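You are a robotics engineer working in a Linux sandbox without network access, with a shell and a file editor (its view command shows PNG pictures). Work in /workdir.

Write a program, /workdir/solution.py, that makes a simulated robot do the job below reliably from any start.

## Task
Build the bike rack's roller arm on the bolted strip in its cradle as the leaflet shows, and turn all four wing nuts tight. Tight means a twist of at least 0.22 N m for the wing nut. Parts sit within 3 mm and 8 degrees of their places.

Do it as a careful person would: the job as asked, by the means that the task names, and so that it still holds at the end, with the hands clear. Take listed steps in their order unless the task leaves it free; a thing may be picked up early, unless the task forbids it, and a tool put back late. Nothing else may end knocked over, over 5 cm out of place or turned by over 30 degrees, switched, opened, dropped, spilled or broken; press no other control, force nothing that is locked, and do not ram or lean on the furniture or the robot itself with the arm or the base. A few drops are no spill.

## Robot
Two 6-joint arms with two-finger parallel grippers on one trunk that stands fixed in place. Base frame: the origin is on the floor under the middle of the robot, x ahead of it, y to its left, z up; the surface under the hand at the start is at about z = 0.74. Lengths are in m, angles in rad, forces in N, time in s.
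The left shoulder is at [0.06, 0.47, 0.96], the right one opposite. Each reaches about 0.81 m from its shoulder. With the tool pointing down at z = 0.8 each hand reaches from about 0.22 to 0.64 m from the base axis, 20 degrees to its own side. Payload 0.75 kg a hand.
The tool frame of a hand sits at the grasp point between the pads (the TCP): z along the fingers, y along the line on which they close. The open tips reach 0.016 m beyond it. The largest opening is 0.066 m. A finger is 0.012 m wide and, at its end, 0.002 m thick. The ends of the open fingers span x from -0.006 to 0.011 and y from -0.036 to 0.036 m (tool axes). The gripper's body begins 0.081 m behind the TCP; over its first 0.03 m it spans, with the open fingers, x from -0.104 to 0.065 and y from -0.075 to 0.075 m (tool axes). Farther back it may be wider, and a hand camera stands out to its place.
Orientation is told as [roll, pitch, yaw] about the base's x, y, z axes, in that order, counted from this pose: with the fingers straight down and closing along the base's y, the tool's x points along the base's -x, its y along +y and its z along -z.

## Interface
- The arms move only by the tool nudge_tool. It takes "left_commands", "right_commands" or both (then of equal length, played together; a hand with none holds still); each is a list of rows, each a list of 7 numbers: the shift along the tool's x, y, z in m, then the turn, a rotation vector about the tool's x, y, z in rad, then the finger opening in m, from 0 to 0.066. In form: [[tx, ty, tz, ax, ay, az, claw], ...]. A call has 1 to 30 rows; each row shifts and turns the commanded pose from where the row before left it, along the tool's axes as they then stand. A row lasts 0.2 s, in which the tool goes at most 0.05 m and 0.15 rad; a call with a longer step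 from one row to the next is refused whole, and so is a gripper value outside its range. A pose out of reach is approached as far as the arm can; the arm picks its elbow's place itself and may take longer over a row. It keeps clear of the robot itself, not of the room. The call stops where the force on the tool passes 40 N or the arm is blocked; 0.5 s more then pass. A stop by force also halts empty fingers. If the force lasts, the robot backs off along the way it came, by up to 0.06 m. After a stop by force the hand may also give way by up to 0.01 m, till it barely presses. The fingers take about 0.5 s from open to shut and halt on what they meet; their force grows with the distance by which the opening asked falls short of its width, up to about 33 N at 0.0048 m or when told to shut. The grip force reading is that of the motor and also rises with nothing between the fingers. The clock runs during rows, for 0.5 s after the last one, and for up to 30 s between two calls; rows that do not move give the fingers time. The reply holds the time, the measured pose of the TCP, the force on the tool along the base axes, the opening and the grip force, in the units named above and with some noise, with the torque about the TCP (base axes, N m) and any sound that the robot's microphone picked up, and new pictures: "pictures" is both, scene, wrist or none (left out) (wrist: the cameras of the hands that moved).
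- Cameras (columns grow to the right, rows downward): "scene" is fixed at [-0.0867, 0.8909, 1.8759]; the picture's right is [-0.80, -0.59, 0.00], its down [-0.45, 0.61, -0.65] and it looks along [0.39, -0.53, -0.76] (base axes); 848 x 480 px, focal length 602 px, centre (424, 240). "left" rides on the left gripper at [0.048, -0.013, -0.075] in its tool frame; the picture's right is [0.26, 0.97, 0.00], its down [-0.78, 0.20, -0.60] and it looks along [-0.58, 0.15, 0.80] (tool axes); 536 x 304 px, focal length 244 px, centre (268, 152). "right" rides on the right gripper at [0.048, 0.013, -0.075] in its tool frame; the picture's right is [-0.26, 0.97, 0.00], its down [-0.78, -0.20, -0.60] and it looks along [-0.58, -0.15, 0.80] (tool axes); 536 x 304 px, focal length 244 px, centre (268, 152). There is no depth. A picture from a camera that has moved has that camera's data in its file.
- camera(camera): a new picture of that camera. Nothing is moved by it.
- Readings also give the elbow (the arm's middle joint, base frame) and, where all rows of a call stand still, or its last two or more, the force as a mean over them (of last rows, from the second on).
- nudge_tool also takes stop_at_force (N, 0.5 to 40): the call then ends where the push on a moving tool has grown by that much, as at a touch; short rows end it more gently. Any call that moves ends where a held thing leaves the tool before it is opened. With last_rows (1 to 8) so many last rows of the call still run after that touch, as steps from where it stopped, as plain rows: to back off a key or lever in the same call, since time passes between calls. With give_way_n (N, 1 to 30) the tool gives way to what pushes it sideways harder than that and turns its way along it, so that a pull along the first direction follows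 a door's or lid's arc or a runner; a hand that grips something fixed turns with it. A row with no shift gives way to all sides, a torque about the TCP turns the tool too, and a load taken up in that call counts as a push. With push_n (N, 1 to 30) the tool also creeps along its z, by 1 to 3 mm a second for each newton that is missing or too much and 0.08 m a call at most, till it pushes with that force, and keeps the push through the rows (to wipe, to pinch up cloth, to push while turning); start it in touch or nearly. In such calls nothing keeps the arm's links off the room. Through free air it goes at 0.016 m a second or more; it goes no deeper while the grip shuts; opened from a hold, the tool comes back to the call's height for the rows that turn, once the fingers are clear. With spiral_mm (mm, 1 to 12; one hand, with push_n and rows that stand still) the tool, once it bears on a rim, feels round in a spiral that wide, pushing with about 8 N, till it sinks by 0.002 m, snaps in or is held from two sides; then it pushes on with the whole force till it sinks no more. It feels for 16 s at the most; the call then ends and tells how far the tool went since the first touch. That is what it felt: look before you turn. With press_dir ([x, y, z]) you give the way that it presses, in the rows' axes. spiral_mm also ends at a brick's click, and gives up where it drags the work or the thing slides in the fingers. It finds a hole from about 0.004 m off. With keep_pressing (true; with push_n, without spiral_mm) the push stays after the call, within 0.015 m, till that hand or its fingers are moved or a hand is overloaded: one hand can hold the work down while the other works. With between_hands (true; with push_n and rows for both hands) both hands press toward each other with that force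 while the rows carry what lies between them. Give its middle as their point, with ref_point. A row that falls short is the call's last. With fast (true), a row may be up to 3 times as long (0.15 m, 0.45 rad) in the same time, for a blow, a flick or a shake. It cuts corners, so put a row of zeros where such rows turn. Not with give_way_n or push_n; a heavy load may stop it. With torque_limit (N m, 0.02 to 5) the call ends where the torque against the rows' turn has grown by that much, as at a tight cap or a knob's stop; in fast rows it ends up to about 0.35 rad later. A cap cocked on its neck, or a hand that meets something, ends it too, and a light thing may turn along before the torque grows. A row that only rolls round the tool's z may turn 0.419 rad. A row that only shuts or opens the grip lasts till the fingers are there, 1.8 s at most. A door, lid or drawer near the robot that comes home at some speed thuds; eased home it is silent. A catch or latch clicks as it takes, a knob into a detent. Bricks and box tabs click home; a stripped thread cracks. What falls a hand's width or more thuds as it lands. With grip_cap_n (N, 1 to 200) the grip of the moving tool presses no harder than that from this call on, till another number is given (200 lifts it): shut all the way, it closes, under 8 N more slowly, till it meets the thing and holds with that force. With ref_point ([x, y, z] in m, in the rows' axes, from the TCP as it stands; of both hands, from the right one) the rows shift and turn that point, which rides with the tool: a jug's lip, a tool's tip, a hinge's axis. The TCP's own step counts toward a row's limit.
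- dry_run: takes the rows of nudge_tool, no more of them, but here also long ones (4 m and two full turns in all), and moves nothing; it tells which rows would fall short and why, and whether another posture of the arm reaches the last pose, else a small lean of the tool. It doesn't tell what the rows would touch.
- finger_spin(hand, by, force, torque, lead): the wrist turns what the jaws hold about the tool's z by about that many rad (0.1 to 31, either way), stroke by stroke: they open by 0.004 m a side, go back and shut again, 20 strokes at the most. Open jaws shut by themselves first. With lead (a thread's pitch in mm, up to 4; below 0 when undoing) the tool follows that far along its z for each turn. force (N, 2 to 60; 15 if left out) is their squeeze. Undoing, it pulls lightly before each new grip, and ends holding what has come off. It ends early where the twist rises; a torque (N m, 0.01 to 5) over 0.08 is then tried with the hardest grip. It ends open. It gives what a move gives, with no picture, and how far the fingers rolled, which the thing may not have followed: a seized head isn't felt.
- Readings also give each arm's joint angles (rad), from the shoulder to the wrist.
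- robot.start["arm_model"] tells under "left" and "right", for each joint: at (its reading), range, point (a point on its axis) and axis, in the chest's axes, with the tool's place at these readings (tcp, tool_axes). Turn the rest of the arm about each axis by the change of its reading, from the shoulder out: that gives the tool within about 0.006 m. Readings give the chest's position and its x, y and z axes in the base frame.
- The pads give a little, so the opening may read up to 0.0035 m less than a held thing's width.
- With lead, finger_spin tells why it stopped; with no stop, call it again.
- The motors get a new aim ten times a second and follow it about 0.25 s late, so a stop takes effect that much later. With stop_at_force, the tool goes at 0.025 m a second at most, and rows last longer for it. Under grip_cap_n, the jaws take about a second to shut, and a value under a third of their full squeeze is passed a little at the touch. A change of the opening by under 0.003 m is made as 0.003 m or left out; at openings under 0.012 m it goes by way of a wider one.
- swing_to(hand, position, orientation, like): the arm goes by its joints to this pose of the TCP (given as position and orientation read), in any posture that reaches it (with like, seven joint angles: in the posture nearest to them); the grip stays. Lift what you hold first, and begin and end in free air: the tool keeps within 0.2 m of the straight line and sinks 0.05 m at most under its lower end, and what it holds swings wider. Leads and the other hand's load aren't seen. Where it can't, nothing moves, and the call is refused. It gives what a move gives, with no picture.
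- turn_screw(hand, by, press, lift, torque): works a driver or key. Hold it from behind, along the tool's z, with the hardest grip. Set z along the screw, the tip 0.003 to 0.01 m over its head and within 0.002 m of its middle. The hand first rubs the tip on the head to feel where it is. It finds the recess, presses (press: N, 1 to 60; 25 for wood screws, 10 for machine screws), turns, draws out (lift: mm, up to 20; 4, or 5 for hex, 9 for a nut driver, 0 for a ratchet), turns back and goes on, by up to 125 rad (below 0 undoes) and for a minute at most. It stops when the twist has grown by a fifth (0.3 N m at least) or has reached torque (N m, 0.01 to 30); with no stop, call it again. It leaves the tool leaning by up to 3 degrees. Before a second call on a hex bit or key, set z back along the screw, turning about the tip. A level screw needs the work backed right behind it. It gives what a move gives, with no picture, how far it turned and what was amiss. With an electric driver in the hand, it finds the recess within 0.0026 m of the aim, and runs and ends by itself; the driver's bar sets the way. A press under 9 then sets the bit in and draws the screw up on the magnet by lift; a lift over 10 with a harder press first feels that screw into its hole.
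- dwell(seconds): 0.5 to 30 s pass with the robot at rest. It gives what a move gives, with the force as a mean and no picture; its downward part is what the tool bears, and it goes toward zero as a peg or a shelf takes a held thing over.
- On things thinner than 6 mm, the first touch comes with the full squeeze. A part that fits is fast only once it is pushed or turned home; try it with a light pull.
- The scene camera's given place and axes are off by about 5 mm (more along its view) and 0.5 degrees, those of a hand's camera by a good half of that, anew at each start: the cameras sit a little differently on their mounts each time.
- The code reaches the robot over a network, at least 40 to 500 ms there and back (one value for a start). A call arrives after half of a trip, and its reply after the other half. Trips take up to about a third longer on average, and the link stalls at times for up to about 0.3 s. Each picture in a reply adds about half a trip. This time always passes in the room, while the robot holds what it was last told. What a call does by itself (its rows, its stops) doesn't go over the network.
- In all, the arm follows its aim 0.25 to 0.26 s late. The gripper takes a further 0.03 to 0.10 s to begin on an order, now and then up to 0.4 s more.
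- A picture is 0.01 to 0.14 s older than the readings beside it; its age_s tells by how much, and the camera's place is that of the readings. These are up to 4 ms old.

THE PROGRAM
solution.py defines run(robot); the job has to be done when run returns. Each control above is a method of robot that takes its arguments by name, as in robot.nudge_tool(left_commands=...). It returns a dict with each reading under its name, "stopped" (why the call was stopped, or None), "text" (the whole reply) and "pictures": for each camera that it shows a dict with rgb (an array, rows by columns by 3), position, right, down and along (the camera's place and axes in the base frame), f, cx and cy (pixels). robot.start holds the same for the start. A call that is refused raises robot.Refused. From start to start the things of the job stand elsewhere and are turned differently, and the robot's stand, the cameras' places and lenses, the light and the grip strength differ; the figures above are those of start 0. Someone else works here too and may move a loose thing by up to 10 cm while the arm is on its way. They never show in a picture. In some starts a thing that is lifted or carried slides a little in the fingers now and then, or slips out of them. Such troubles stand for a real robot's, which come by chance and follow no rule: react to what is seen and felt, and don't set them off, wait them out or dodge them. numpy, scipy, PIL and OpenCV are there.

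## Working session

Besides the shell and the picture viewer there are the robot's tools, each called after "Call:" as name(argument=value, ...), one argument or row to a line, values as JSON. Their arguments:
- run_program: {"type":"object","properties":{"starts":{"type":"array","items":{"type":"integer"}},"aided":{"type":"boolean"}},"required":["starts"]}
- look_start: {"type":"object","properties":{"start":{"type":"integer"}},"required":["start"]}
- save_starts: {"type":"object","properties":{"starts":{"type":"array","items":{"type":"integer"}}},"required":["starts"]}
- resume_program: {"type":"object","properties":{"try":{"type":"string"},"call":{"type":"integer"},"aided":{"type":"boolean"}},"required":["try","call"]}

Start 0 reads:
time_s: 0.0
left_position: [0.3364, 0.2477, 1.0736]
left_orientation: [0.007, 0.012, 0.0]
left_force: [1.1, 0.6, -0.2]
left_wrist_torque: [-0.01, 0.01, 0.02]
left_width: 0.066
left_grasp_force: 0.0
left_joint angles: [0.677, -0.005, 0.0, 1.532, 0.002, 1.628, 0.674]
left_elbow: [0.1049, 0.4339, 1.2599]
right_position: [0.2872, -0.0192, 1.027]
right_orientation: [-0.016, 0.007, 0.005]
right_force: [-0.3, 0.5, 0.2]
right_wrist_torque: [0.01, 0.02, 0.01]
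right_width: 0.066
right_grasp_force: 0.0
right_joint angles: [1.103, 0.569, 0.0, 0.848, 0.0, 1.744, 1.098]
right_elbow: [0.155, -0.281, 1.1809]
chest position: [-0.0, 0.0, 0.9601]
chest axes: [[1.0, 0.0004, 0.0], [-0.0004, 1.0, 0.0], [0.0, 0.0, 1.0]]
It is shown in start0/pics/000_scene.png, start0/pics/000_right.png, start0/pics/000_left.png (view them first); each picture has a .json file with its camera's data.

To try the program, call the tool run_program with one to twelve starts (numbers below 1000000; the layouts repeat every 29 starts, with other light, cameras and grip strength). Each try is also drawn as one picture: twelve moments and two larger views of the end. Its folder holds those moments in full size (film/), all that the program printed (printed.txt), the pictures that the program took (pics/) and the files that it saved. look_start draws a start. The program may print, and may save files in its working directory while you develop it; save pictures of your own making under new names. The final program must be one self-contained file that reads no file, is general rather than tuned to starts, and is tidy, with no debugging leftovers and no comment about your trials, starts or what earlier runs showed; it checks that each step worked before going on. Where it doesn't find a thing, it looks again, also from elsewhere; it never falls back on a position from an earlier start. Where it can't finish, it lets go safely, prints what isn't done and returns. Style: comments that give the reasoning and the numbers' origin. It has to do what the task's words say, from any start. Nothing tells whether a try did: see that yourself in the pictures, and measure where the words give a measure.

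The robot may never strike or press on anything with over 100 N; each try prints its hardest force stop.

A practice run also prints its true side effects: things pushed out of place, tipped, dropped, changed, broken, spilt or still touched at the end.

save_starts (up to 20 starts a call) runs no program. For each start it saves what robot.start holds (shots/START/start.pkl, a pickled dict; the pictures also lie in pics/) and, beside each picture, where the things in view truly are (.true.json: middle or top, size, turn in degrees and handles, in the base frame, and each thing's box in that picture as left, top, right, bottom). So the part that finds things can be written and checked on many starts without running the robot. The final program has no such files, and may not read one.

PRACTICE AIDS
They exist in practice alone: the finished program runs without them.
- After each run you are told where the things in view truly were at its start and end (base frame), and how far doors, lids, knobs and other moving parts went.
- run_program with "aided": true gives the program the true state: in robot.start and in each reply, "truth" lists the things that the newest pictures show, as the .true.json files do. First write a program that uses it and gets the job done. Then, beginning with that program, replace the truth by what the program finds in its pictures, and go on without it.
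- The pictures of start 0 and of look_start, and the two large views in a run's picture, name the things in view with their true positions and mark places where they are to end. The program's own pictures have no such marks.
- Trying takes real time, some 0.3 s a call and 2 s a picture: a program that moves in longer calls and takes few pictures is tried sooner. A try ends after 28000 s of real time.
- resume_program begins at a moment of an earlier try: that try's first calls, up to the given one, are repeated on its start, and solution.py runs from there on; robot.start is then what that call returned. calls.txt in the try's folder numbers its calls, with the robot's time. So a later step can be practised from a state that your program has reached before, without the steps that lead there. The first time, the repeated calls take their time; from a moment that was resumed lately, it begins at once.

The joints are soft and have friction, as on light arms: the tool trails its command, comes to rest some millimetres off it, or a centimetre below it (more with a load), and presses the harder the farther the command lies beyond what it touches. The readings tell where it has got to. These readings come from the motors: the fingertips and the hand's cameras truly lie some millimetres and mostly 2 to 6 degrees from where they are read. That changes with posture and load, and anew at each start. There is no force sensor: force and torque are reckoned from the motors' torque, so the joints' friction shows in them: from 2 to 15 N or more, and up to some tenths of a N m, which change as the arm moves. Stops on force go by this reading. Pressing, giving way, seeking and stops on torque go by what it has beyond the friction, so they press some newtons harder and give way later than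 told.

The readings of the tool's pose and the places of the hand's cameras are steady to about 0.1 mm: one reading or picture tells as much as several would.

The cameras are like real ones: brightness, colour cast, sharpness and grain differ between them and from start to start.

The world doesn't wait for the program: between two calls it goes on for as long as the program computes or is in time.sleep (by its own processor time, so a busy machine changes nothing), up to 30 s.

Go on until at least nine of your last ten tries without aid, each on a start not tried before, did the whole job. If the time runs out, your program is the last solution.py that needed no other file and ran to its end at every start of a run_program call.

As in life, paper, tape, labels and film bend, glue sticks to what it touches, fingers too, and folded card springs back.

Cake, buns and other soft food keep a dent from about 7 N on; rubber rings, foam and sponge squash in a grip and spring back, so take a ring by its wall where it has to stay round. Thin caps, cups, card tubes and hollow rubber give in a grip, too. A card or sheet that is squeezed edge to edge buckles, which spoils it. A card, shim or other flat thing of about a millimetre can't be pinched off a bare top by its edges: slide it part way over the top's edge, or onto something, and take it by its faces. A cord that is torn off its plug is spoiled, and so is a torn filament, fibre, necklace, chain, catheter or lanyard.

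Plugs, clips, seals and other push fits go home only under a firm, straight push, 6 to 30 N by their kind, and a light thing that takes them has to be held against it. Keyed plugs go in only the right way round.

```bash
cd /workdir; ls -laR . | head -50; for f in start0/pics/*.json; do echo $f; cat $f; echo; done; nproc; free -g; python3 -V
```

```text
.:
total 16
drwxr-xr-x  4 agent agent 4096 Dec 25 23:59 .
drwxr-xr-x 22 root  root  4096 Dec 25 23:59 ..
drwxr-xr-x  2 agent agent 4096 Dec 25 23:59 pics
drwxr-xr-x  3 agent agent 4096 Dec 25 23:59 start0

./pics:
total 8
drwxr-xr-x 2 agent agent 4096 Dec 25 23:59 .
drwxr-xr-x 4 agent agent 4096 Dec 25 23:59 ..

./start0:
total 12
drwxr-xr-x 3 agent agent 4096 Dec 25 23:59 .
drwxr-xr-x 4 agent agent 4096 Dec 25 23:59 ..
drwxr-xr-x 2 agent agent 4096 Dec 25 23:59 pics

./start0/pics:
total 1016
drwxr-xr-x 2 agent agent   4096 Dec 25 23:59 .
drwxr-xr-x 3 agent agent   4096 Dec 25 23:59 ..
-rw-r--r-- 1 agent agent    196 Jan  1  1970 000_left.json
-rw-r--r-- 1 agent agent 202340 Jan  1  1970 000_left.png
-rw-r--r-- 1 agent agent    198 Jan  1  1970 000_right.json
-rw-r--r-- 1 agent agent 217429 Jan  1  1970 000_right.png
-rw-r--r-- 1 agent agent    198 Jan  1  1970 000_scene.json
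-rw-r--r-- 1 agent agent 590225 Jan  1  1970 000_scene.png
start0/pics/000_left.json
{"position": [0.2885, 0.2347, 1.1499], "right": [-0.2548, 0.967, 0.0108], "down": [0.7831, 0.1998, 0.589], "along": [0.5673, 0.1585, -0.8081], "f": 243.9, "cx": 268.0, "cy": 152.0, "age_s": 0.045}
start0/pics/000_right.json
{"position": [0.2396, -0.0053, 1.1011], "right": [0.2506, 0.968, -0.0168], "down": [0.7814, -0.192, 0.5939], "along": [0.5716, -0.162, -0.8044], "f": 243.9, "cx": 268.0, "cy": 152.0, "age_s": 0.031}
start0/pics/000_scene.json
{"position": [-0.0867, 0.8909, 1.8759], "right": [-0.8049, -0.5934, 0.0], "down": [-0.4492, 0.6093, -0.6534], "along": [0.3878, -0.526, -0.757], "f": 602.2, "cx": 424.0, "cy": 240.0, "age_s": 0.025}
2
               total        used        free      shared  buff/cache   available
Mem:               3           0           3           0           0           3
Swap:              0           0           0
Python 3.13.15
```

View /workdir/start0/pics/000_scene.png

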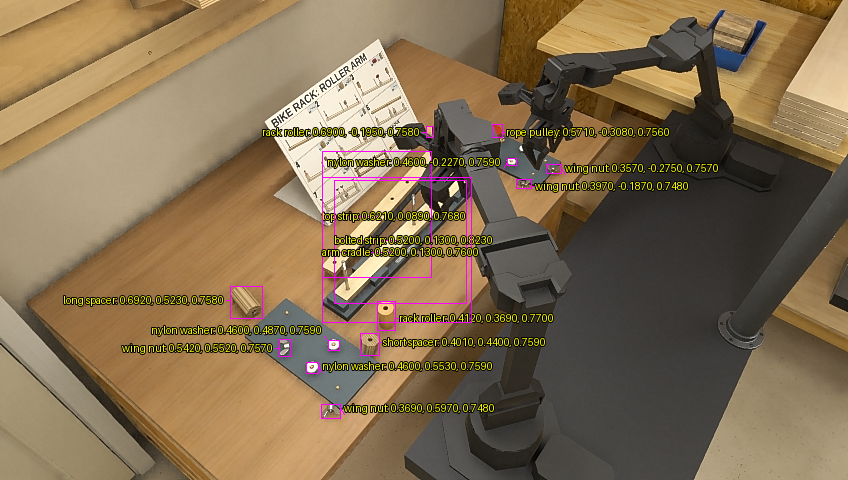

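View /workdir/start0/pics/000_right.png

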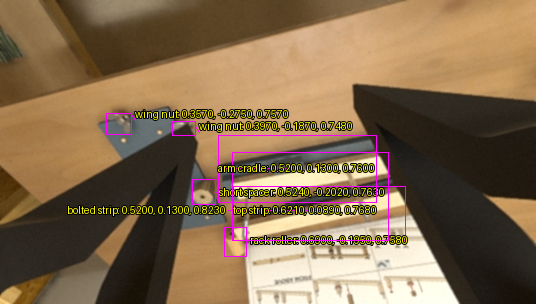

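View /workdir/start0/pics/000_left.png

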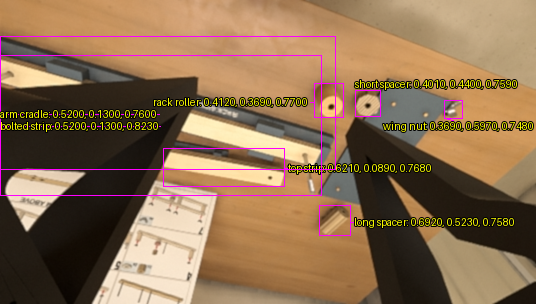

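Call:
save_starts(
  starts=[0,1,2,3,4,5,6,7,8,9,10,11,12,13,14,15,16,17,18,19],
)

```text
shots/0: start.pkl, pics/000_scene.true.json, pics/000_right.true.json, pics/000_left.true.json
shots/1: start.pkl, pics/000_scene.true.json, pics/000_right.true.json, pics/000_left.true.json
shots/2: start.pkl, pics/000_scene.true.json, pics/000_right.true.json, pics/000_left.true.json
shots/3: start.pkl, pics/000_scene.true.json, pics/000_right.true.json, pics/000_left.true.json
shots/4: start.pkl, pics/000_scene.true.json, pics/000_right.true.json, pics/000_left.true.json
shots/5: start.pkl, pics/000_scene.true.json, pics/000_right.true.json, pics/000_left.true.json
shots/6: start.pkl, pics/000_scene.true.json, pics/000_right.true.json, pics/000_left.true.json
shots/7: start.pkl, pics/000_scene.true.json, pics/000_right.true.json, pics/000_left.true.json
shots/8: start.pkl, pics/000_scene.true.json, pics/000_right.true.json, pics/000_left.true.json
shots/9: start.pkl, pics/000_scene.true.json, pics/000_right.true.json, pics/000_left.true.json
shots/10: start.pkl, pics/000_scene.true.json, pics/000_right.true.json, pics/000_left.true.json
shots/11: start.pkl, pics/000_scene.true.json, pics/000_right.true.json, pics/000_left.true.json
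shots/12: start.pkl, pics/000_scene.true.json, pics/000_right.true.json, pics/000_left.true.json
shots/13: start.pkl, pics/000_scene.true.json, pics/000_right.true.json, pics/000_left.true.json
shots/14: start.pkl, pics/000_scene.true.json, pics/000_right.true.json, pics/000_left.true.json
shots/15: start.pkl, pics/000_scene.true.json, pics/000_right.true.json, pics/000_left.true.json
shots/16: start.pkl, pics/000_scene.true.json, pics/000_right.true.json, pics/000_left.true.json
shots/17: start.pkl, pics/000_scene.true.json, pics/000_right.true.json, pics/000_left.true.json
shots/18: start.pkl, pics/000_scene.true.json, pics/000_right.true.json, pics/000_left.true.json
shots/19: start.pkl, pics/000_scene.true.json, pics/000_right.true.json, pics/000_left.true.json
```

Call:
save_starts(
  starts=[20,21,22,23,24,25,26,27,28],
)

```text
shots/20: start.pkl, pics/000_scene.true.json, pics/000_right.true.json, pics/000_left.true.json
shots/21: start.pkl, pics/000_scene.true.json, pics/000_right.true.json, pics/000_left.true.json
shots/22: start.pkl, pics/000_scene.true.json, pics/000_right.true.json, pics/000_left.true.json
shots/23: start.pkl, pics/000_scene.true.json, pics/000_right.true.json, pics/000_left.true.json
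shots/24: start.pkl, pics/000_scene.true.json, pics/000_right.true.json, pics/000_left.true.json
shots/25: start.pkl, pics/000_scene.true.json, pics/000_right.true.json, pics/000_left.true.json
shots/26: start.pkl, pics/000_scene.true.json, pics/000_right.true.json, pics/000_left.true.json
shots/27: start.pkl, pics/000_scene.true.json, pics/000_right.true.json, pics/000_left.true.json
shots/28: start.pkl, pics/000_scene.true.json, pics/000_right.true.json, pics/000_left.true.json
```

```bash
cd /workdir; ls -R shots/0; cat shots/0/pics/000_scene.true.json; echo; python3 -c "
import pickle
d=pickle.load(open('shots/0/start.pkl','rb'))
for k,v in d.items():
    if k=='pictures':
        for c,p in v.items(): print(c,{a:(b.shape if a=='rgb' else b) for a,b in p.items()})
    else: print(k,repr(v))
"; pip list 2>/dev/null
```

```text
shots/0:
pics
start.pkl

shots/0/pics:
000_left.json
000_left.png
000_left.true.json
000_right.json
000_right.png
000_right.true.json
000_scene.json
000_scene.png
000_scene.true.json
{"time_s": 0.0, "things": [{"name": "top strip", "centre": [0.621, 0.089, 0.768], "size": [0.533, 0.038, 0.015], "yaw": -85.0, "tilt": 0, "foot_top_z": [0.761, 0.776], "box": [322, 151, 431, 277]}, {"name": "rack roller", "centre": [0.412, 0.369, 0.77], "size": [0.035, 0.035, 0.06], "yaw": -62.0, "tilt": 0, "foot_top_z": [0.74, 0.8], "box": [377, 301, 395, 330]}, {"name": "nylon washer", "centre": [0.46, 0.487, 0.759], "size": [0.024, 0.024, 0.005], "yaw": -90.0, "tilt": 0, "foot_top_z": [0.757, 0.762], "box": [328, 340, 339, 350]}, {"name": "nylon washer", "centre": [0.46, 0.553, 0.759], "size": [0.024, 0.024, 0.005], "yaw": -90.0, "tilt": 0, "foot_top_z": [0.757, 0.762], "box": [306, 362, 318, 373]}, {"name": "short spacer", "centre": [0.401, 0.44, 0.759], "size":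 [0.038, 0.038, 0.028], "yaw": 73.0, "tilt": 16, "foot_top_z": [0.739, 0.779], "box": [360, 333, 379, 355]}, {"name": "rack roller", "centre": [0.69, -0.195, 0.758], "size": [0.035, 0.035, 0.06], "yaw": -93.0, "tilt": 90, "foot_top_z": [0.738, 0.777], "box": [426, 126, 433, 137]}, {"name": "nylon washer", "centre": [0.46, -0.227, 0.759], "size": [0.024, 0.024, 0.005], "yaw": -90.0, "tilt": 0, "foot_top_z": [0.757, 0.762], "box": [507, 158, 516, 165]}, {"name": "short spacer", "centre": [0.524, -0.202, 0.763], "size": [0.038, 0.038, 0.028], "yaw": -54.0, "tilt": 0, "foot_top_z": [0.749, 0.777]}, {"name": "rope pulley", "centre": [0.571, -0.308, 0.756], "size": [0.05, 0.05, 0.014], "yaw": 150.0, "tilt": 0, "foot_top_z": [0.749, 0.763], "box": [492, 124, 502, 137]}, {"name": "long spacer", "centre": [0.692, 0.523, 0.758], "size": [0.038, 0.038, 0.071], "yaw": -102.0, "tilt": 90, "foot_top_z": [0.733, 0.782], "box": [230, 286, 262, 318]}, {"name": "wing nut", "centre": [0.542, 0.552, 0.757], "size": [0.039, 0.016, 0.022], "yaw": 140.0, "tilt": 90, "foot_top_z": [0.749, 0.765], "box": [279, 339, 290, 356]}, {"name": "wing nut", "centre": [0.369, 0.597, 0.748], "size": [0.039, 0.016, 0.022], "yaw": -142.0, "tilt": 90, "foot_top_z": [0.734, 0.761], "box": [321, 404, 340, 418]}, {"name": "wing nut", "centre": [0.397, -0.187, 0.748], "size": [0.039, 0.016, 0.022], "yaw": 28.0, "tilt": 90, "foot_top_z": [0.734, 0.761], "box": [516, 179, 531, 188]}, {"name": "wing nut", "centre": [0.357, -0.275, 0.757], "size": [0.039, 0.016, 0.022], "yaw": 25.0, "tilt": 90, "foot_top_z": [0.749, 0.765], "box": [546, 164, 561, 173]}, {"name": "bolted strip", "centre": [0.52, 0.13, 0.823], "size": [0.533, 0.038, 0.119], "yaw": -90.0, "tilt": 0, "foot_top_z": [0.764, 0.883], "box": [334, 180, 466, 303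]}, {"name": "arm cradle", "centre": [0.52, 0.13, 0.76], "size": [0.58, 0.075, 0.04], "yaw": -90.0, "tilt": 0, "foot_top_z": [0.74, 0.78], "box": [322, 177, 471, 322]}]}
stopped None
text 'time_s: 0.0\nleft_position: [0.3364, 0.2477, 1.0736]\nleft_orientation: [0.007, 0.012, 0.0]\nleft_force: [1.1, 0.6, -0.2]\nleft_wrist_torque: [-0.01, 0.01, 0.02]\nleft_width: 0.066\nleft_grasp_force: 0.0\nleft_joint angles: [0.677, -0.005, 0.0, 1.532, 0.002, 1.628, 0.674]\nleft_elbow: [0.1049, 0.4339, 1.2599]\nright_position: [0.2872, -0.0192, 1.027]\nright_orientation: [-0.016, 0.007, 0.005]\nright_force: [-0.3, 0.5, 0.2]\nright_wrist_torque: [0.01, 0.02, 0.01]\nright_width: 0.066\nright_grasp_force: 0.0\nright_joint angles: [1.103, 0.569, 0.0, 0.848, 0.0, 1.744, 1.098]\nright_elbow: [0.155, -0.281, 1.1809]\nchest position: [-0.0, 0.0, 0.9601]\nchest axes: [[1.0, 0.0004, 0.0], [-0.0004, 1.0, 0.0], [0.0, 0.0, 1.0]]'
time_s 0.0
left_position [0.3364, 0.2477, 1.0736]
left_orientation [0.007, 0.012, 0.0]
left_force [1.1, 0.6, -0.2]
left_wrist_torque [-0.01, 0.01, 0.02]
left_width 0.066
left_grasp_force 0.0
left_joint angles [0.677, -0.005, 0.0, 1.532, 0.002, 1.628, 0.674]
left_elbow [0.1049, 0.4339, 1.2599]
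right_position [0.2872, -0.0192, 1.027]
right_orientation [-0.016, 0.007, 0.005]
right_force [-0.3, 0.5, 0.2]
right_wrist_torque [0.01, 0.02, 0.01]
right_width 0.066
right_grasp_force 0.0
right_joint angles [1.103, 0.569, 0.0, 0.848, 0.0, 1.744, 1.098]
right_elbow [0.155, -0.281, 1.1809]
chest position [-0.0, 0.0, 0.9601]
chest axes [[1.0, 0.0004, 0.0], [-0.0004, 1.0, 0.0], [0.0, 0.0, 1.0]]
scene {'position': array([-0.0867,  0.8909,  1.8759]), 'right': array([-0.8049, -0.5934,  0.    ]), 'down': array([-0.4492,  0.6093, -0.6534]), 'along': array([ 0.3878, -0.526 , -0.757 ]), 'f': 602.2, 'cx': 424.0, 'cy': 240.0, 'age_s': 0.025, 'rgb': (480, 848, 3)}
right {'position': array([ 0.2396, -0.0053,  1.1011]), 'right': array([ 0.2506,  0.968 , -0.0168]), 'down': array([ 0.7814, -0.192 ,  0.5939]), 'along': array([ 0.5716, -0.162 , -0.8044]), 'f': 243.9, 'cx': 268.0, 'cy': 152.0, 'age_s': 0.031, 'rgb': (304, 536, 3)}
left {'position': array([0.2885, 0.2347, 1.1499]), 'right': array([-0.2548,  0.967 ,  0.0108]), 'down': array([0.7831, 0.1998, 0.589 ]), 'along': array([ 0.5673,  0.1585, -0.8081]), 'f': 243.9, 'cx': 268.0, 'cy': 152.0, 'age_s': 0.045, 'rgb': (304, 536, 3)}
arm_model {'left': {'at': [0.67632, -0.00506, 0.00017, 1.53275, 0.00209, 1.62804, 0.6744], 'range': [[-3.05433, 3.05433], [-1.81514, 1.22173], [0.0, 0.0], [0.03491, 3.10669], [-3.05433, 3.05433], [-1.8326, 2.19911], [-3.05433, 3.05433]], 'point': [[0.06, 0.47, -0.048], [0.06, 0.47, 0.0], [0.06, 0.47, 0.0], [0.1052, 0.4337, 0.3003], [0.2611, 0.3086, 0.3089], [0.339, 0.2461, 0.3132], [0.3377, 0.2468, 0.2085]], 'axis': [[0.0, 0.0, -1.0], [0.626, 0.7798, 0.0], [0.0, 0.0, 0.0], [0.626, 0.7798, 0.0], [-0.7791, 0.6254, -0.0431], [0.626, 0.7798, -0.0021], [0.0123, -0.0071, 0.9999]], 'slides': [False, False, False, False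, False, False, False], 'tcp': [0.3366, 0.2475, 0.1135], 'tool_axes': [[-0.9999, 0.0013, 0.0115], [0.0013, 1.0, 0.0071], [-0.0115, 0.0071, -0.9999]]}, 'right': {'at': [1.10392, 0.56898, 0.0, 0.84771, -0.00017, 1.74271, 1.09781], 'range': [[-3.05433, 3.05433], [-1.81514, 1.22173], [0.0, 0.0], [0.03491, 3.10669], [-3.05433, 3.05433], [-1.8326, 2.19911], [-3.05433, 3.05433]], 'point': [[0.06, -0.47, -0.0481], [0.06, -0.47, 0.0], [0.06, -0.47, 0.0], [0.1553, -0.2809, 0.2206], [0.2443, -0.1044, 0.2513], [0.2888, -0.0161, 0.2667], [0.288, -0.0178, 0.1619]], 'axis': [[0.0, 0.0, 1.0], [-0.893, 0.4501, 0.0], [0.0, 0.0, 0.0], [-0.893, 0.4501, 0.0], [0.4448, 0.8824, 0.1534], [-0.8929, 0.4502, -0.0002], [-0.0078, -0.0161, -0.9998]], 'slides': [False, False, False, False, False, False, False], 'tcp': [0.2873, -0.0194, 0.067], 'tool_axes': [[-1.0, -0.0051, 0.0071], [-0.0052, 0.9999, -0.0161], [-0.0071, -0.0161, -0.9998]]}}
```

View /workdir/shots/0/pics/000_scene.png

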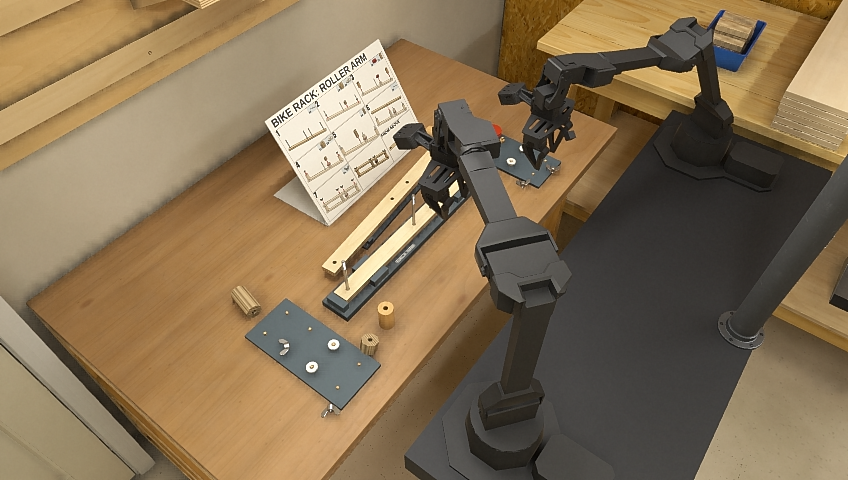

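```bash
cd /workdir; python3 -c "
import json
for s in range(29):
    t=json.load(open(f'shots/{s}/pics/000_scene.true.json'))['things']
    print('==',s)
    for x in sorted(t,key=lambda x:x['name']):
        if s<9: print('  ',x['name'],x['centre'],x['size'],x['yaw'],x['tilt'],x['foot_top_z'],{k:v for k,v in x.items() if k not in ('name','centre','size','yaw','tilt','foot_top_z','box')} or '')
"
python3 -c "
from PIL import Image
for k in range(0,29,6):
    im=Image.new('RGB',(848*2,480*3))
    for i in range(6):
        if k+i<29: im.paste(Image.open(f'shots/{k+i}/pics/000_scene.png'),((i%2)*848,(i//2)*480))
    im.save(f'pics/m{k}.png')
"
```

```text
== 0
   arm cradle [0.52, 0.13, 0.76] [0.58, 0.075, 0.04] -90.0 0 [0.74, 0.78] 
   bolted strip [0.52, 0.13, 0.823] [0.533, 0.038, 0.119] -90.0 0 [0.764, 0.883] 
   long spacer [0.692, 0.523, 0.758] [0.038, 0.038, 0.071] -102.0 90 [0.733, 0.782] 
   nylon washer [0.46, 0.487, 0.759] [0.024, 0.024, 0.005] -90.0 0 [0.757, 0.762] 
   nylon washer [0.46, 0.553, 0.759] [0.024, 0.024, 0.005] -90.0 0 [0.757, 0.762] 
   nylon washer [0.46, -0.227, 0.759] [0.024, 0.024, 0.005] -90.0 0 [0.757, 0.762] 
   rack roller [0.412, 0.369, 0.77] [0.035, 0.035, 0.06] -62.0 0 [0.74, 0.8] 
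   rack roller [0.69, -0.195, 0.758] [0.035, 0.035, 0.06] -93.0 90 [0.738, 0.777] 
   rope pulley [0.571, -0.308, 0.756] [0.05, 0.05, 0.014] 150.0 0 [0.749, 0.763] 
   short spacer [0.401, 0.44, 0.759] [0.038, 0.038, 0.028] 73.0 16 [0.739, 0.779] 
   short spacer [0.524, -0.202, 0.763] [0.038, 0.038, 0.028] -54.0 0 [0.749, 0.777] 
   top strip [0.621, 0.089, 0.768] [0.533, 0.038, 0.015] -85.0 0 [0.761, 0.776] 
   wing nut [0.542, 0.552, 0.757] [0.039, 0.016, 0.022] 140.0 90 [0.749, 0.765] 
   wing nut [0.369, 0.597, 0.748] [0.039, 0.016, 0.022] -142.0 90 [0.734, 0.761] 
   wing nut [0.397, -0.187, 0.748] [0.039, 0.016, 0.022] 28.0 90 [0.734, 0.761] 
   wing nut [0.357, -0.275, 0.757] [0.039, 0.016, 0.022] 25.0 90 [0.749, 0.765] 
== 1
   bolted strip [0.47, 0.03, 0.823] [0.533, 0.038, 0.119] -90.0 0 [0.764, 0.883] 
   long spacer [0.459, 0.469, 0.784] [0.038, 0.038, 0.071] -11.0 0 [0.749, 0.82] 
   nylon washer [0.41, 0.387, 0.759] [0.024, 0.024, 0.005] -90.0 0 [0.757, 0.762] 
   nylon washer [0.41, 0.453, 0.759] [0.024, 0.024, 0.005] -90.0 0 [0.757, 0.762] 
   nylon washer [0.422, -0.338, 0.759] [0.024, 0.024, 0.005] -86.0 0 [0.757, 0.762] 
   nylon washer [0.427, -0.404, 0.759] [0.024, 0.024, 0.005] -86.0 0 [0.757, 0.762] 
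   rack roller [0.393, 0.307, 0.77] [0.035, 0.035, 0.06] 65.0 0 [0.74, 0.8] 
   rack roller [0.471, -0.396, 0.779] [0.035, 0.035, 0.06] -73.0 0 [0.749, 0.809] 
   rope pulley [0.554, -0.398, 0.756] [0.05, 0.05, 0.014] 74.0 0 [0.749, 0.763] 
   short spacer [0.454, 0.391, 0.763] [0.038, 0.038, 0.028] 0.0 0 [0.749, 0.777] 
   short spacer [0.491, -0.333, 0.763] [0.038, 0.038, 0.028] -86.0 0 [0.749, 0.777] 
   top strip [0.573, -0.003, 0.768] [0.533, 0.038, 0.015] -86.0 0 [0.761, 0.776] 
   wing nut [0.346, 0.476, 0.757] [0.039, 0.016, 0.022] -63.0 90 [0.749, 0.765] 
   wing nut [0.309, 0.348, 0.75] [0.039, 0.016, 0.022] -8.0 140 [0.736, 0.763] 
   wing nut [0.359, -0.291, 0.747] [0.039, 0.016, 0.022] 180.0 117 [0.734, 0.759] 
   wing nut [0.357, -0.409, 0.76] [0.039, 0.016, 0.022] -176.0 0 [0.749, 0.771] 
== 2
   bolted strip [0.47, 0.08, 0.823] [0.533, 0.038, 0.119] -90.0 0 [0.764, 0.883] 
   long spacer [0.486, 0.517, 0.784] [0.038, 0.038, 0.071] 23.0 0 [0.749, 0.82] 
   nylon washer [0.41, 0.437, 0.759] [0.024, 0.024, 0.005] -90.0 0 [0.757, 0.762] 
   nylon washer [0.41, 0.503, 0.759] [0.024, 0.024, 0.005] -90.0 0 [0.757, 0.762] 
   nylon washer [0.411, -0.274, 0.759] [0.024, 0.024, 0.005] -87.0 0 [0.757, 0.762] 
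   nylon washer [0.415, -0.34, 0.759] [0.024, 0.024, 0.005] -87.0 0 [0.757, 0.762] 
   rack roller [0.569, 0.429, 0.779] [0.035, 0.035, 0.06] -69.0 0 [0.749, 0.809] 
   rack roller [0.581, -0.268, 0.779] [0.035, 0.035, 0.06] 148.0 0 [0.749, 0.809] 
   rope pulley [0.52, -0.376, 0.753] [0.05, 0.05, 0.014] -22.0 15 [0.738, 0.769] 
   short spacer [0.48, 0.437, 0.763] [0.038, 0.038, 0.028] -90.0 0 [0.749, 0.777] 
   short spacer [0.481, -0.27, 0.763] [0.038, 0.038, 0.028] -87.0 0 [0.749, 0.777] 
   top strip [0.581, 0.102, 0.768] [0.533, 0.038, 0.015] -93.0 0 [0.761, 0.776] 
   wing nut [0.288, 0.498, 0.747] [0.039, 0.016, 0.022] -101.0 117 [0.734, 0.759] 
   wing nut [0.354, 0.519, 0.757] [0.039, 0.016, 0.022] 171.0 90 [0.749, 0.765] 
   wing nut [0.364, -0.245, 0.75] [0.039, 0.016, 0.022] 14.0 76 [0.739, 0.762] 
   wing nut [0.331, -0.317, 0.757] [0.039, 0.016, 0.022] 172.0 90 [0.749, 0.765] 
== 3
   bolted strip [0.52, 0.03, 0.823] [0.533, 0.038, 0.119] -90.0 0 [0.764, 0.883] 
   long spacer [0.668, 0.539, 0.758] [0.038, 0.038, 0.071] -28.0 90 [0.733, 0.782] 
   nylon washer [0.46, 0.387, 0.759] [0.024, 0.024, 0.005] -90.0 0 [0.757, 0.762] 
   nylon washer [0.46, 0.453, 0.759] [0.024, 0.024, 0.005] -90.0 0 [0.757, 0.762] 
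   nylon washer [0.46, -0.327, 0.759] [0.024, 0.024, 0.005] -90.0 0 [0.757, 0.762] 
   nylon washer [0.46, -0.393, 0.759] [0.024, 0.024, 0.005] -90.0 0 [0.757, 0.762] 
   rack roller [0.6, 0.387, 0.779] [0.035, 0.035, 0.06] -90.0 0 [0.749, 0.809] 
   rack roller [0.617, -0.316, 0.779] [0.035, 0.035, 0.06] -5.0 0 [0.749, 0.809] 
   rope pulley [0.558, -0.414, 0.756] [0.05, 0.05, 0.014] 16.0 0 [0.749, 0.763] 
   short spacer [0.408, 0.281, 0.754] [0.038, 0.038, 0.028] 114.0 0 [0.74, 0.768] 
   short spacer [0.53, -0.327, 0.763] [0.038, 0.038, 0.028] -90.0 0 [0.749, 0.777] 
   top strip [0.63, 0.063, 0.768] [0.533, 0.038, 0.015] -84.0 0 [0.761, 0.776] 
   wing nut [0.408, 0.443, 0.757] [0.039, 0.016, 0.022] -25.0 90 [0.749, 0.765] 
   wing nut [0.522, 0.467, 0.757] [0.039, 0.016, 0.022] -138.0 90 [0.749, 0.765] 
   wing nut [0.65, -0.367, 0.748] [0.039, 0.016, 0.022] 8.0 90 [0.734, 0.761] 
   wing nut [0.352, -0.438, 0.748] [0.039, 0.016, 0.022] -131.0 90 [0.734, 0.761] 
== 4
   left peg board [0.495, 0.52, 0.751] [0.125, 0.28, 0.023] -90.0 0 [0.74, 0.763] 
   long spacer [0.535, 0.56, 0.784] [0.038, 0.038, 0.071] 26.0 0 [0.749, 0.82] 
   nylon washer [0.46, 0.487, 0.759] [0.024, 0.024, 0.005] -90.0 0 [0.757, 0.762] 
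   nylon washer [0.46, 0.553, 0.759] [0.024, 0.024, 0.005] -90.0 0 [0.757, 0.762] 
   nylon washer [0.468, -0.218, 0.759] [0.024, 0.024, 0.005] -92.0 0 [0.757, 0.762] 
   nylon washer [0.465, -0.284, 0.759] [0.024, 0.024, 0.005] -92.0 0 [0.757, 0.762] 
   rack roller [0.426, 0.385, 0.77] [0.035, 0.035, 0.06] -80.0 0 [0.74, 0.8] 
   rack roller [0.38, -0.187, 0.779] [0.035, 0.035, 0.06] -1.0 0 [0.749, 0.809] 
   rope pulley [0.364, -0.25, 0.756] [0.05, 0.05, 0.014] -108.0 0 [0.749, 0.763] 
   short spacer [0.586, 0.449, 0.76] [0.038, 0.038, 0.028] 106.0 25 [0.738, 0.783] 
   short spacer [0.518, -0.197, 0.763] [0.038, 0.038, 0.028] -179.0 0 [0.749, 0.777] 
   top strip [0.623, 0.107, 0.768] [0.533, 0.038, 0.015] -87.0 0 [0.761, 0.776] 
   wing nut [0.546, 0.504, 0.757] [0.039, 0.016, 0.022] 170.0 90 [0.749, 0.765] 
   wing nut [0.39, 0.553, 0.76] [0.039, 0.016, 0.022] -180.0 0 [0.749, 0.771] 
   wing nut [0.655, -0.3, 0.748] [0.039, 0.016, 0.022] -54.0 90 [0.734, 0.761] 
   wing nut [0.398, -0.319, 0.75] [0.039, 0.016, 0.022] 178.0 81 [0.74, 0.759] 
== 5
   arm cradle [0.52, -0.07, 0.76] [0.58, 0.075, 0.04] -90.0 0 [0.74, 0.78] 
   bolted strip [0.52, -0.07, 0.823] [0.533, 0.038, 0.119] -90.0 0 [0.764, 0.883] 
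   long spacer [0.682, 0.321, 0.758] [0.038, 0.038, 0.071] -93.0 90 [0.733, 0.782] 
   nylon washer [0.47, -0.421, 0.759] [0.024, 0.024, 0.005] -93.0 0 [0.757, 0.762] 
   nylon washer [0.467, -0.487, 0.759] [0.024, 0.024, 0.005] -93.0 0 [0.757, 0.762] 
   rack roller [0.433, 0.184, 0.77] [0.035, 0.035, 0.06] 93.0 0 [0.74, 0.8] 
   rack roller [0.424, -0.42, 0.779] [0.035, 0.035, 0.06] 96.0 0 [0.749, 0.809] 
   rope pulley [0.537, -0.49, 0.764] [0.05, 0.05, 0.014] -93.0 0 [0.757, 0.771] 
   short spacer [0.54, 0.249, 0.761] [0.038, 0.038, 0.028] -70.0 26 [0.737, 0.784] 
   short spacer [0.54, -0.424, 0.763] [0.038, 0.038, 0.028] -93.0 0 [0.749, 0.777] 
   strip rest [0.622, -0.053, 0.75] [0.3, 0.05, 0.021] -89.0 0 [0.74, 0.761] 
   top strip [0.622, -0.053, 0.768] [0.533, 0.038, 0.015] -89.0 0 [0.761, 0.776] 
   wing nut [0.391, 0.342, 0.757] [0.039, 0.016, 0.022] -166.0 90 [0.749, 0.765] 
   wing nut [0.543, 0.36, 0.757] [0.039, 0.016, 0.022] 180.0 90 [0.749, 0.765] 
   wing nut [0.64, -0.471, 0.757] [0.039, 0.016, 0.022] -10.0 90 [0.749, 0.765] 
   wing nut [0.374, -0.469, 0.757] [0.039, 0.016, 0.022] -43.0 90 [0.749, 0.765] 
== 6
   bolted strip [0.47, -0.02, 0.823] [0.533, 0.038, 0.119] -90.0 0 [0.764, 0.883] 
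   long spacer [0.505, 0.427, 0.784] [0.038, 0.038, 0.071] -7.0 0 [0.749, 0.82] 
   nylon washer [0.413, 0.339, 0.759] [0.024, 0.024, 0.005] -92.0 0 [0.757, 0.762] 
   nylon washer [0.416, 0.405, 0.759] [0.024, 0.024, 0.005] -92.0 0 [0.757, 0.762] 
   nylon washer [0.398, -0.385, 0.759] [0.024, 0.024, 0.005] -97.0 0 [0.757, 0.762] 
   nylon washer [0.39, -0.451, 0.759] [0.024, 0.024, 0.005] -97.0 0 [0.757, 0.762] 
   rack roller [0.553, 0.334, 0.779] [0.035, 0.035, 0.06] -92.0 0 [0.749, 0.809] 
   rack roller [0.537, -0.402, 0.779] [0.035, 0.035, 0.06] -97.0 0 [0.749, 0.809] 
   rope pulley [0.458, -0.415, 0.761] [0.05, 0.05, 0.014] -109.0 11 [0.748, 0.773] 
   short spacer [0.498, 0.31, 0.763] [0.038, 0.038, 0.028] -78.0 0 [0.749, 0.777] 
   short spacer [0.522, -0.462, 0.763] [0.038, 0.038, 0.028] -30.0 0 [0.749, 0.777] 
   top strip [0.58, -0.051, 0.768] [0.533, 0.038, 0.015] -89.0 0 [0.761, 0.776] 
   wing nut [0.313, 0.356, 0.757] [0.039, 0.016, 0.022] -174.0 90 [0.749, 0.765] 
   wing nut [0.372, 0.362, 0.757] [0.039, 0.016, 0.022] -152.0 90 [0.749, 0.765] 
   wing nut [0.433, -0.497, 0.748] [0.039, 0.016, 0.022] 144.0 90 [0.734, 0.761] 
   wing nut [0.351, -0.459, 0.757] [0.039, 0.016, 0.022] 87.0 90 [0.749, 0.765] 
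== 7
   bolted strip [0.47, 0.08, 0.823] [0.533, 0.038, 0.119] -90.0 0 [0.764, 0.883] 
   long spacer [0.463, 0.5, 0.784] [0.038, 0.038, 0.071] 124.0 0 [0.749, 0.82] 
   nylon washer [0.395, 0.424, 0.759] [0.024, 0.024, 0.005] -89.0 0 [0.757, 0.762] 
   nylon washer [0.394, 0.49, 0.759] [0.024, 0.024, 0.005] -89.0 0 [0.757, 0.762] 
   nylon washer [0.438, -0.291, 0.759] [0.024, 0.024, 0.005] -90.0 0 [0.757, 0.762] 
   nylon washer [0.438, -0.357, 0.759] [0.024, 0.024, 0.005] -90.0 0 [0.757, 0.762] 
   rack roller [0.386, 0.339, 0.77] [0.035, 0.035, 0.06] 15.0 0 [0.74, 0.8] 
   rack roller [0.578, -0.29, 0.779] [0.035, 0.035, 0.06] -90.0 0 [0.749, 0.809] 
   rope pulley [0.508, -0.357, 0.764] [0.05, 0.05, 0.014] -90.0 0 [0.757, 0.771] 
   short spacer [0.514, 0.422, 0.763] [0.038, 0.038, 0.028] -99.0 0 [0.749, 0.777] 
   short spacer [0.508, -0.291, 0.763] [0.038, 0.038, 0.028] -90.0 0 [0.749, 0.777] 
   top strip [0.579, 0.104, 0.768] [0.533, 0.038, 0.015] -89.0 0 [0.761, 0.776] 
   wing nut [0.276, 0.403, 0.748] [0.039, 0.016, 0.022] 39.0 90 [0.734, 0.761] 
   wing nut [0.335, 0.47, 0.757] [0.039, 0.016, 0.022] -122.0 90 [0.749, 0.765] 
   wing nut [0.597, -0.357, 0.757] [0.039, 0.016, 0.022] -23.0 90 [0.749, 0.765] 
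   wing nut [0.326, -0.302, 0.748] [0.039, 0.016, 0.022] 75.0 89 [0.734, 0.762] 
== 8
   bolted strip [0.52, -0.07, 0.823] [0.533, 0.038, 0.119] -90.0 0 [0.764, 0.883] 
   long spacer [0.565, 0.372, 0.784] [0.038, 0.038, 0.071] 14.0 0 [0.749, 0.82] 
   nylon washer [0.464, 0.285, 0.759] [0.024, 0.024, 0.005] -87.0 0 [0.757, 0.762] 
   nylon washer [0.461, 0.351, 0.759] [0.024, 0.024, 0.005] -87.0 0 [0.757, 0.762] 
   nylon washer [0.463, -0.427, 0.759] [0.024, 0.024, 0.005] -91.0 0 [0.757, 0.762] 
   nylon washer [0.461, -0.493, 0.759] [0.024, 0.024, 0.005] -91.0 0 [0.757, 0.762] 
   rack roller [0.604, 0.292, 0.779] [0.035, 0.035, 0.06] -87.0 0 [0.749, 0.809] 
   rack roller [0.314, -0.419, 0.757] [0.035, 0.035, 0.06] 85.0 90 [0.732, 0.782] 
   rope pulley [0.523, -0.409, 0.76] [0.05, 0.05, 0.014] 87.0 17 [0.745, 0.774] 
   short spacer [0.399, 0.186, 0.754] [0.038, 0.038, 0.028] -87.0 0 [0.74, 0.768] 
   short spacer [0.631, -0.461, 0.763] [0.038, 0.038, 0.028] -145.0 0 [0.749, 0.777] 
   top strip [0.619, -0.06, 0.768] [0.533, 0.038, 0.015] -90.0 0 [0.761, 0.776] 
   wing nut [0.364, 0.269, 0.757] [0.039, 0.016, 0.022] -2.0 90 [0.749, 0.765] 
   wing nut [0.389, 0.363, 0.757] [0.039, 0.016, 0.022] 51.0 90 [0.749, 0.765] 
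   wing nut [0.353, -0.535, 0.747] [0.039, 0.016, 0.022] -76.0 117 [0.734, 0.759] 
   wing nut [0.519, -0.512, 0.756] [0.039, 0.016, 0.022] -96.0 90 [0.742, 0.771] 
== 9
== 10
== 11
== 12
== 13
== 14
== 15
== 16
== 17
== 18
== 19
== 20
== 21
== 22
== 23
== 24
== 25
== 26
== 27
== 28
```

View /workdir/pics/m0.png

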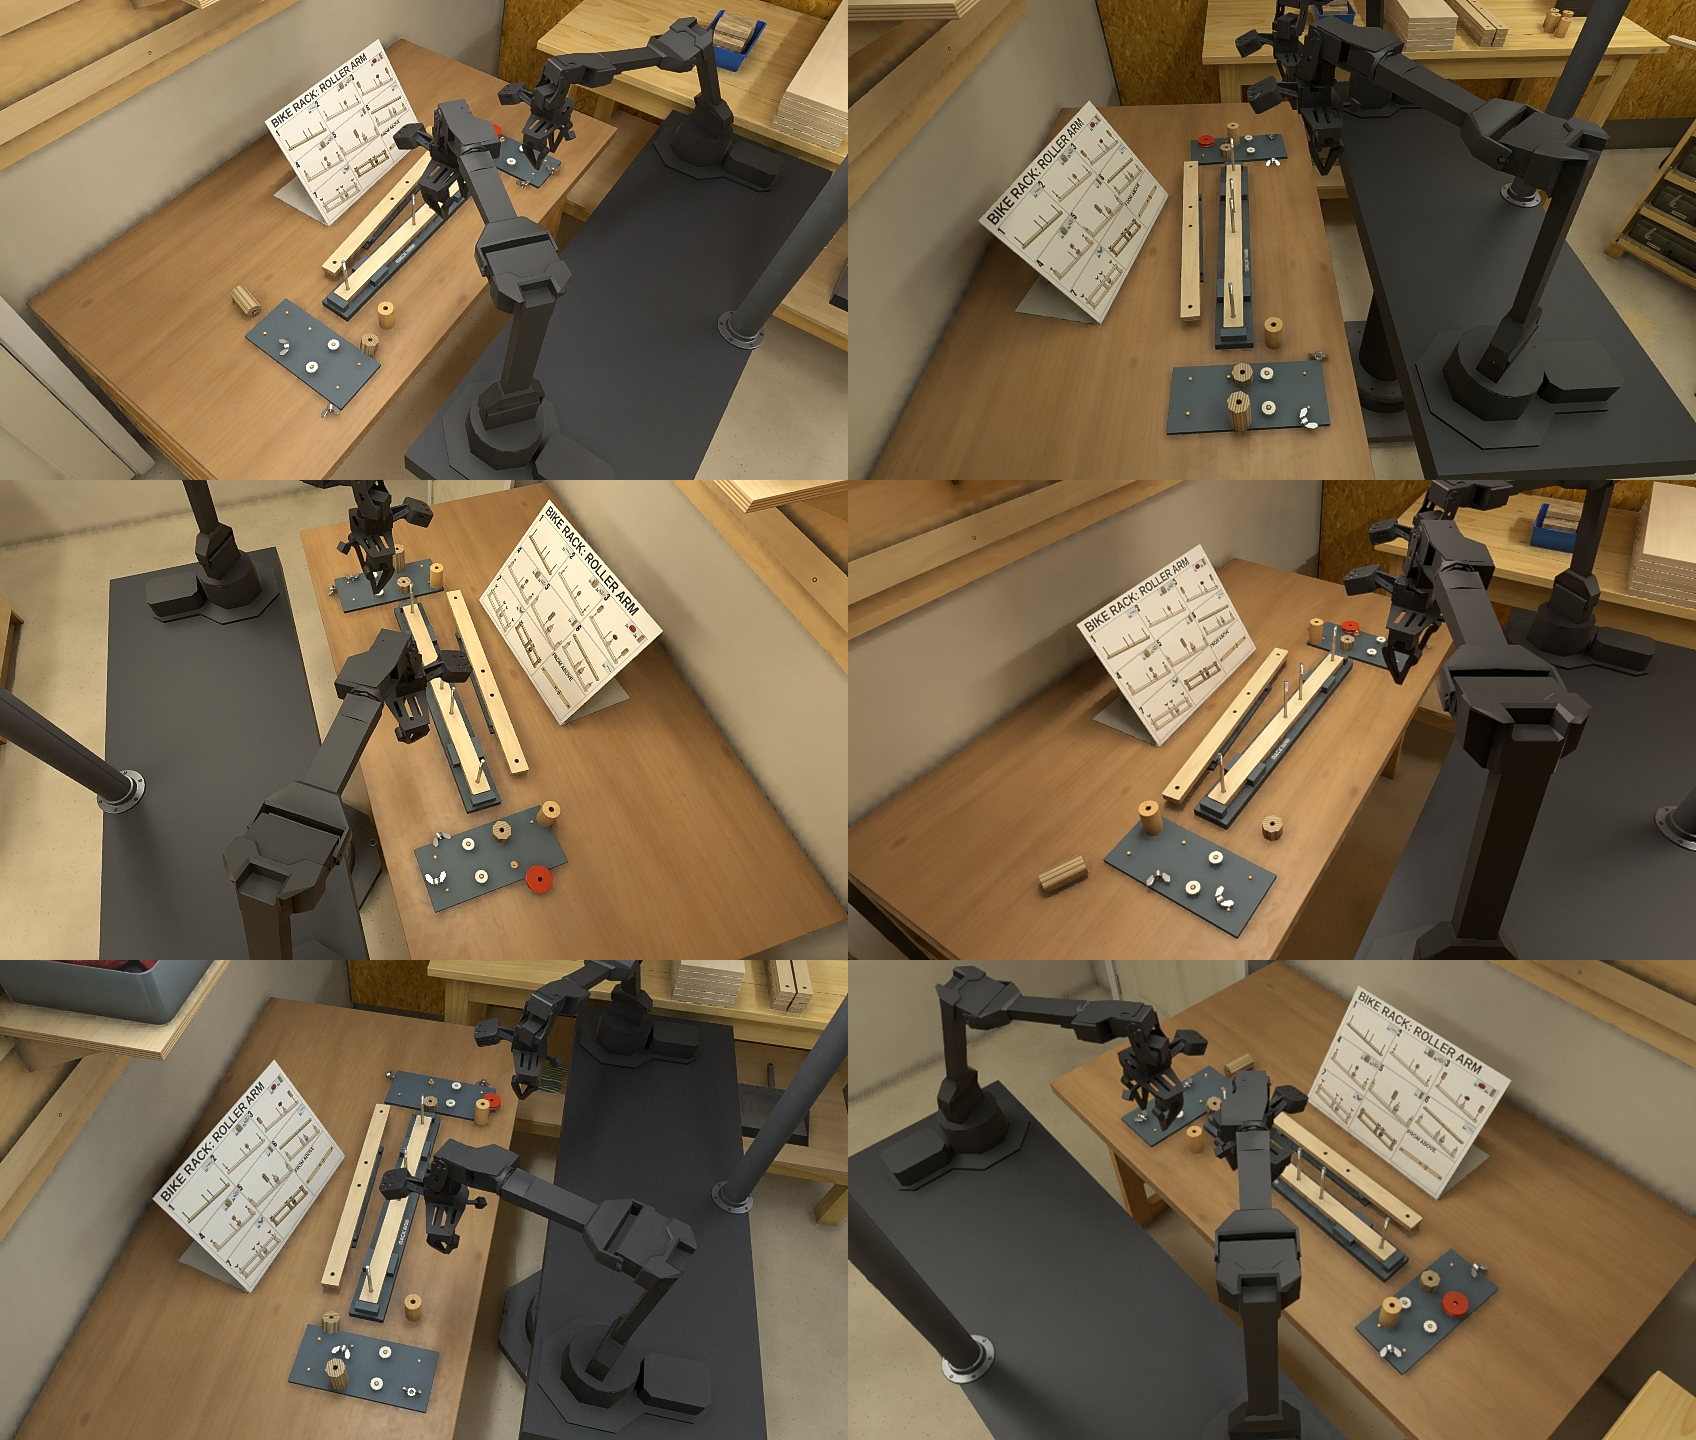

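```bash
cd /workdir; cat > solution.py <<'EOF'
import numpy as np, pickle, os
from scipy.spatial.transform import Rotation as Rot
R0=np.diag([-1.,1,-1])
def rpy2R(o): return Rot.from_euler('xyz',o).as_matrix()@R0
def R2rpy(R): return Rot.from_matrix(R@R0.T).as_euler('xyz')
class A:
    def __init__(s,robot,side):
        s.r=robot; s.side=side; s.last=robot.start; s.w=0.066
        s.p=np.array(robot.start[side+'_position']); s.R=rpy2R(robot.start[side+'_orientation'])
    def go(s,p,R,w=None,pics=None,**kw):
        if w is not None: s.w=w
        p=np.array(p,float)
        rv=Rot.from_matrix(s.R.T@R).as_rotvec()
        n=int(max(1,np.ceil(np.linalg.norm(p-s.p)/0.04),np.ceil(np.linalg.norm(rv)/0.13)))
        rows=[];Rc=s.R.copy()
        for i in range(n):
            rows.append(list(Rc.T@(p-s.p)/n)+list(rv/n)+[s.w]); Rc=Rc@Rot.from_rotvec(rv/n).as_matrix()
        if pics: kw['pictures']=pics
        r=s.r.nudge_tool(**{s.side+'_commands':[[float(x) for x in q] for q in rows]},**kw)
        s.p=p; s.R=R; s.last=r
        print('cmd',np.round(p,4),np.round(R2rpy(R),3),'got',r[s.side+'_position'],r[s.side+'_orientation'],r[s.side+'_force'],r['stopped'],r['time_s'])
        return r
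def run(robot):
    print(os.getcwd(), [x for x in dir(robot) if not x.startswith('_')])
    print(robot.start.get('truth'))
    L=A(robot,'left')
    r=L.go([0.45,0.25,1.0],rpy2R([0,0,0]),pics='both')
    print(r['text']); print(r.keys())
    L.go([0.55,0.2,1.0],rpy2R([0,-0.3,0]),pics='wrist')
    L.go([0.62,0.15,0.98],rpy2R([0,-0.3,-0.2]),pics='wrist')
    L.go([0.68,0.15,0.96],rpy2R([0,-0.3,-0.2]),pics='wrist')
    L.go([0.68,0.2,0.96],rpy2R([0,-0.3,-0.2]),w=0.0,pics='wrist')
    L.go([0.68,0.1,0.96],rpy2R([0,-0.3,-0.2]),pics='both')
    L.go([0.68,0.05,0.96],rpy2R([0,-0.3,-0.2]),pics='both')
    r=robot.camera(camera='left'); print(r['text'], r.keys())
    r=robot.dry_run(left_commands=[[-0.3,0,0,0,0,0,0.066]]); print(r)
EOF
```

```text
(no output)
```

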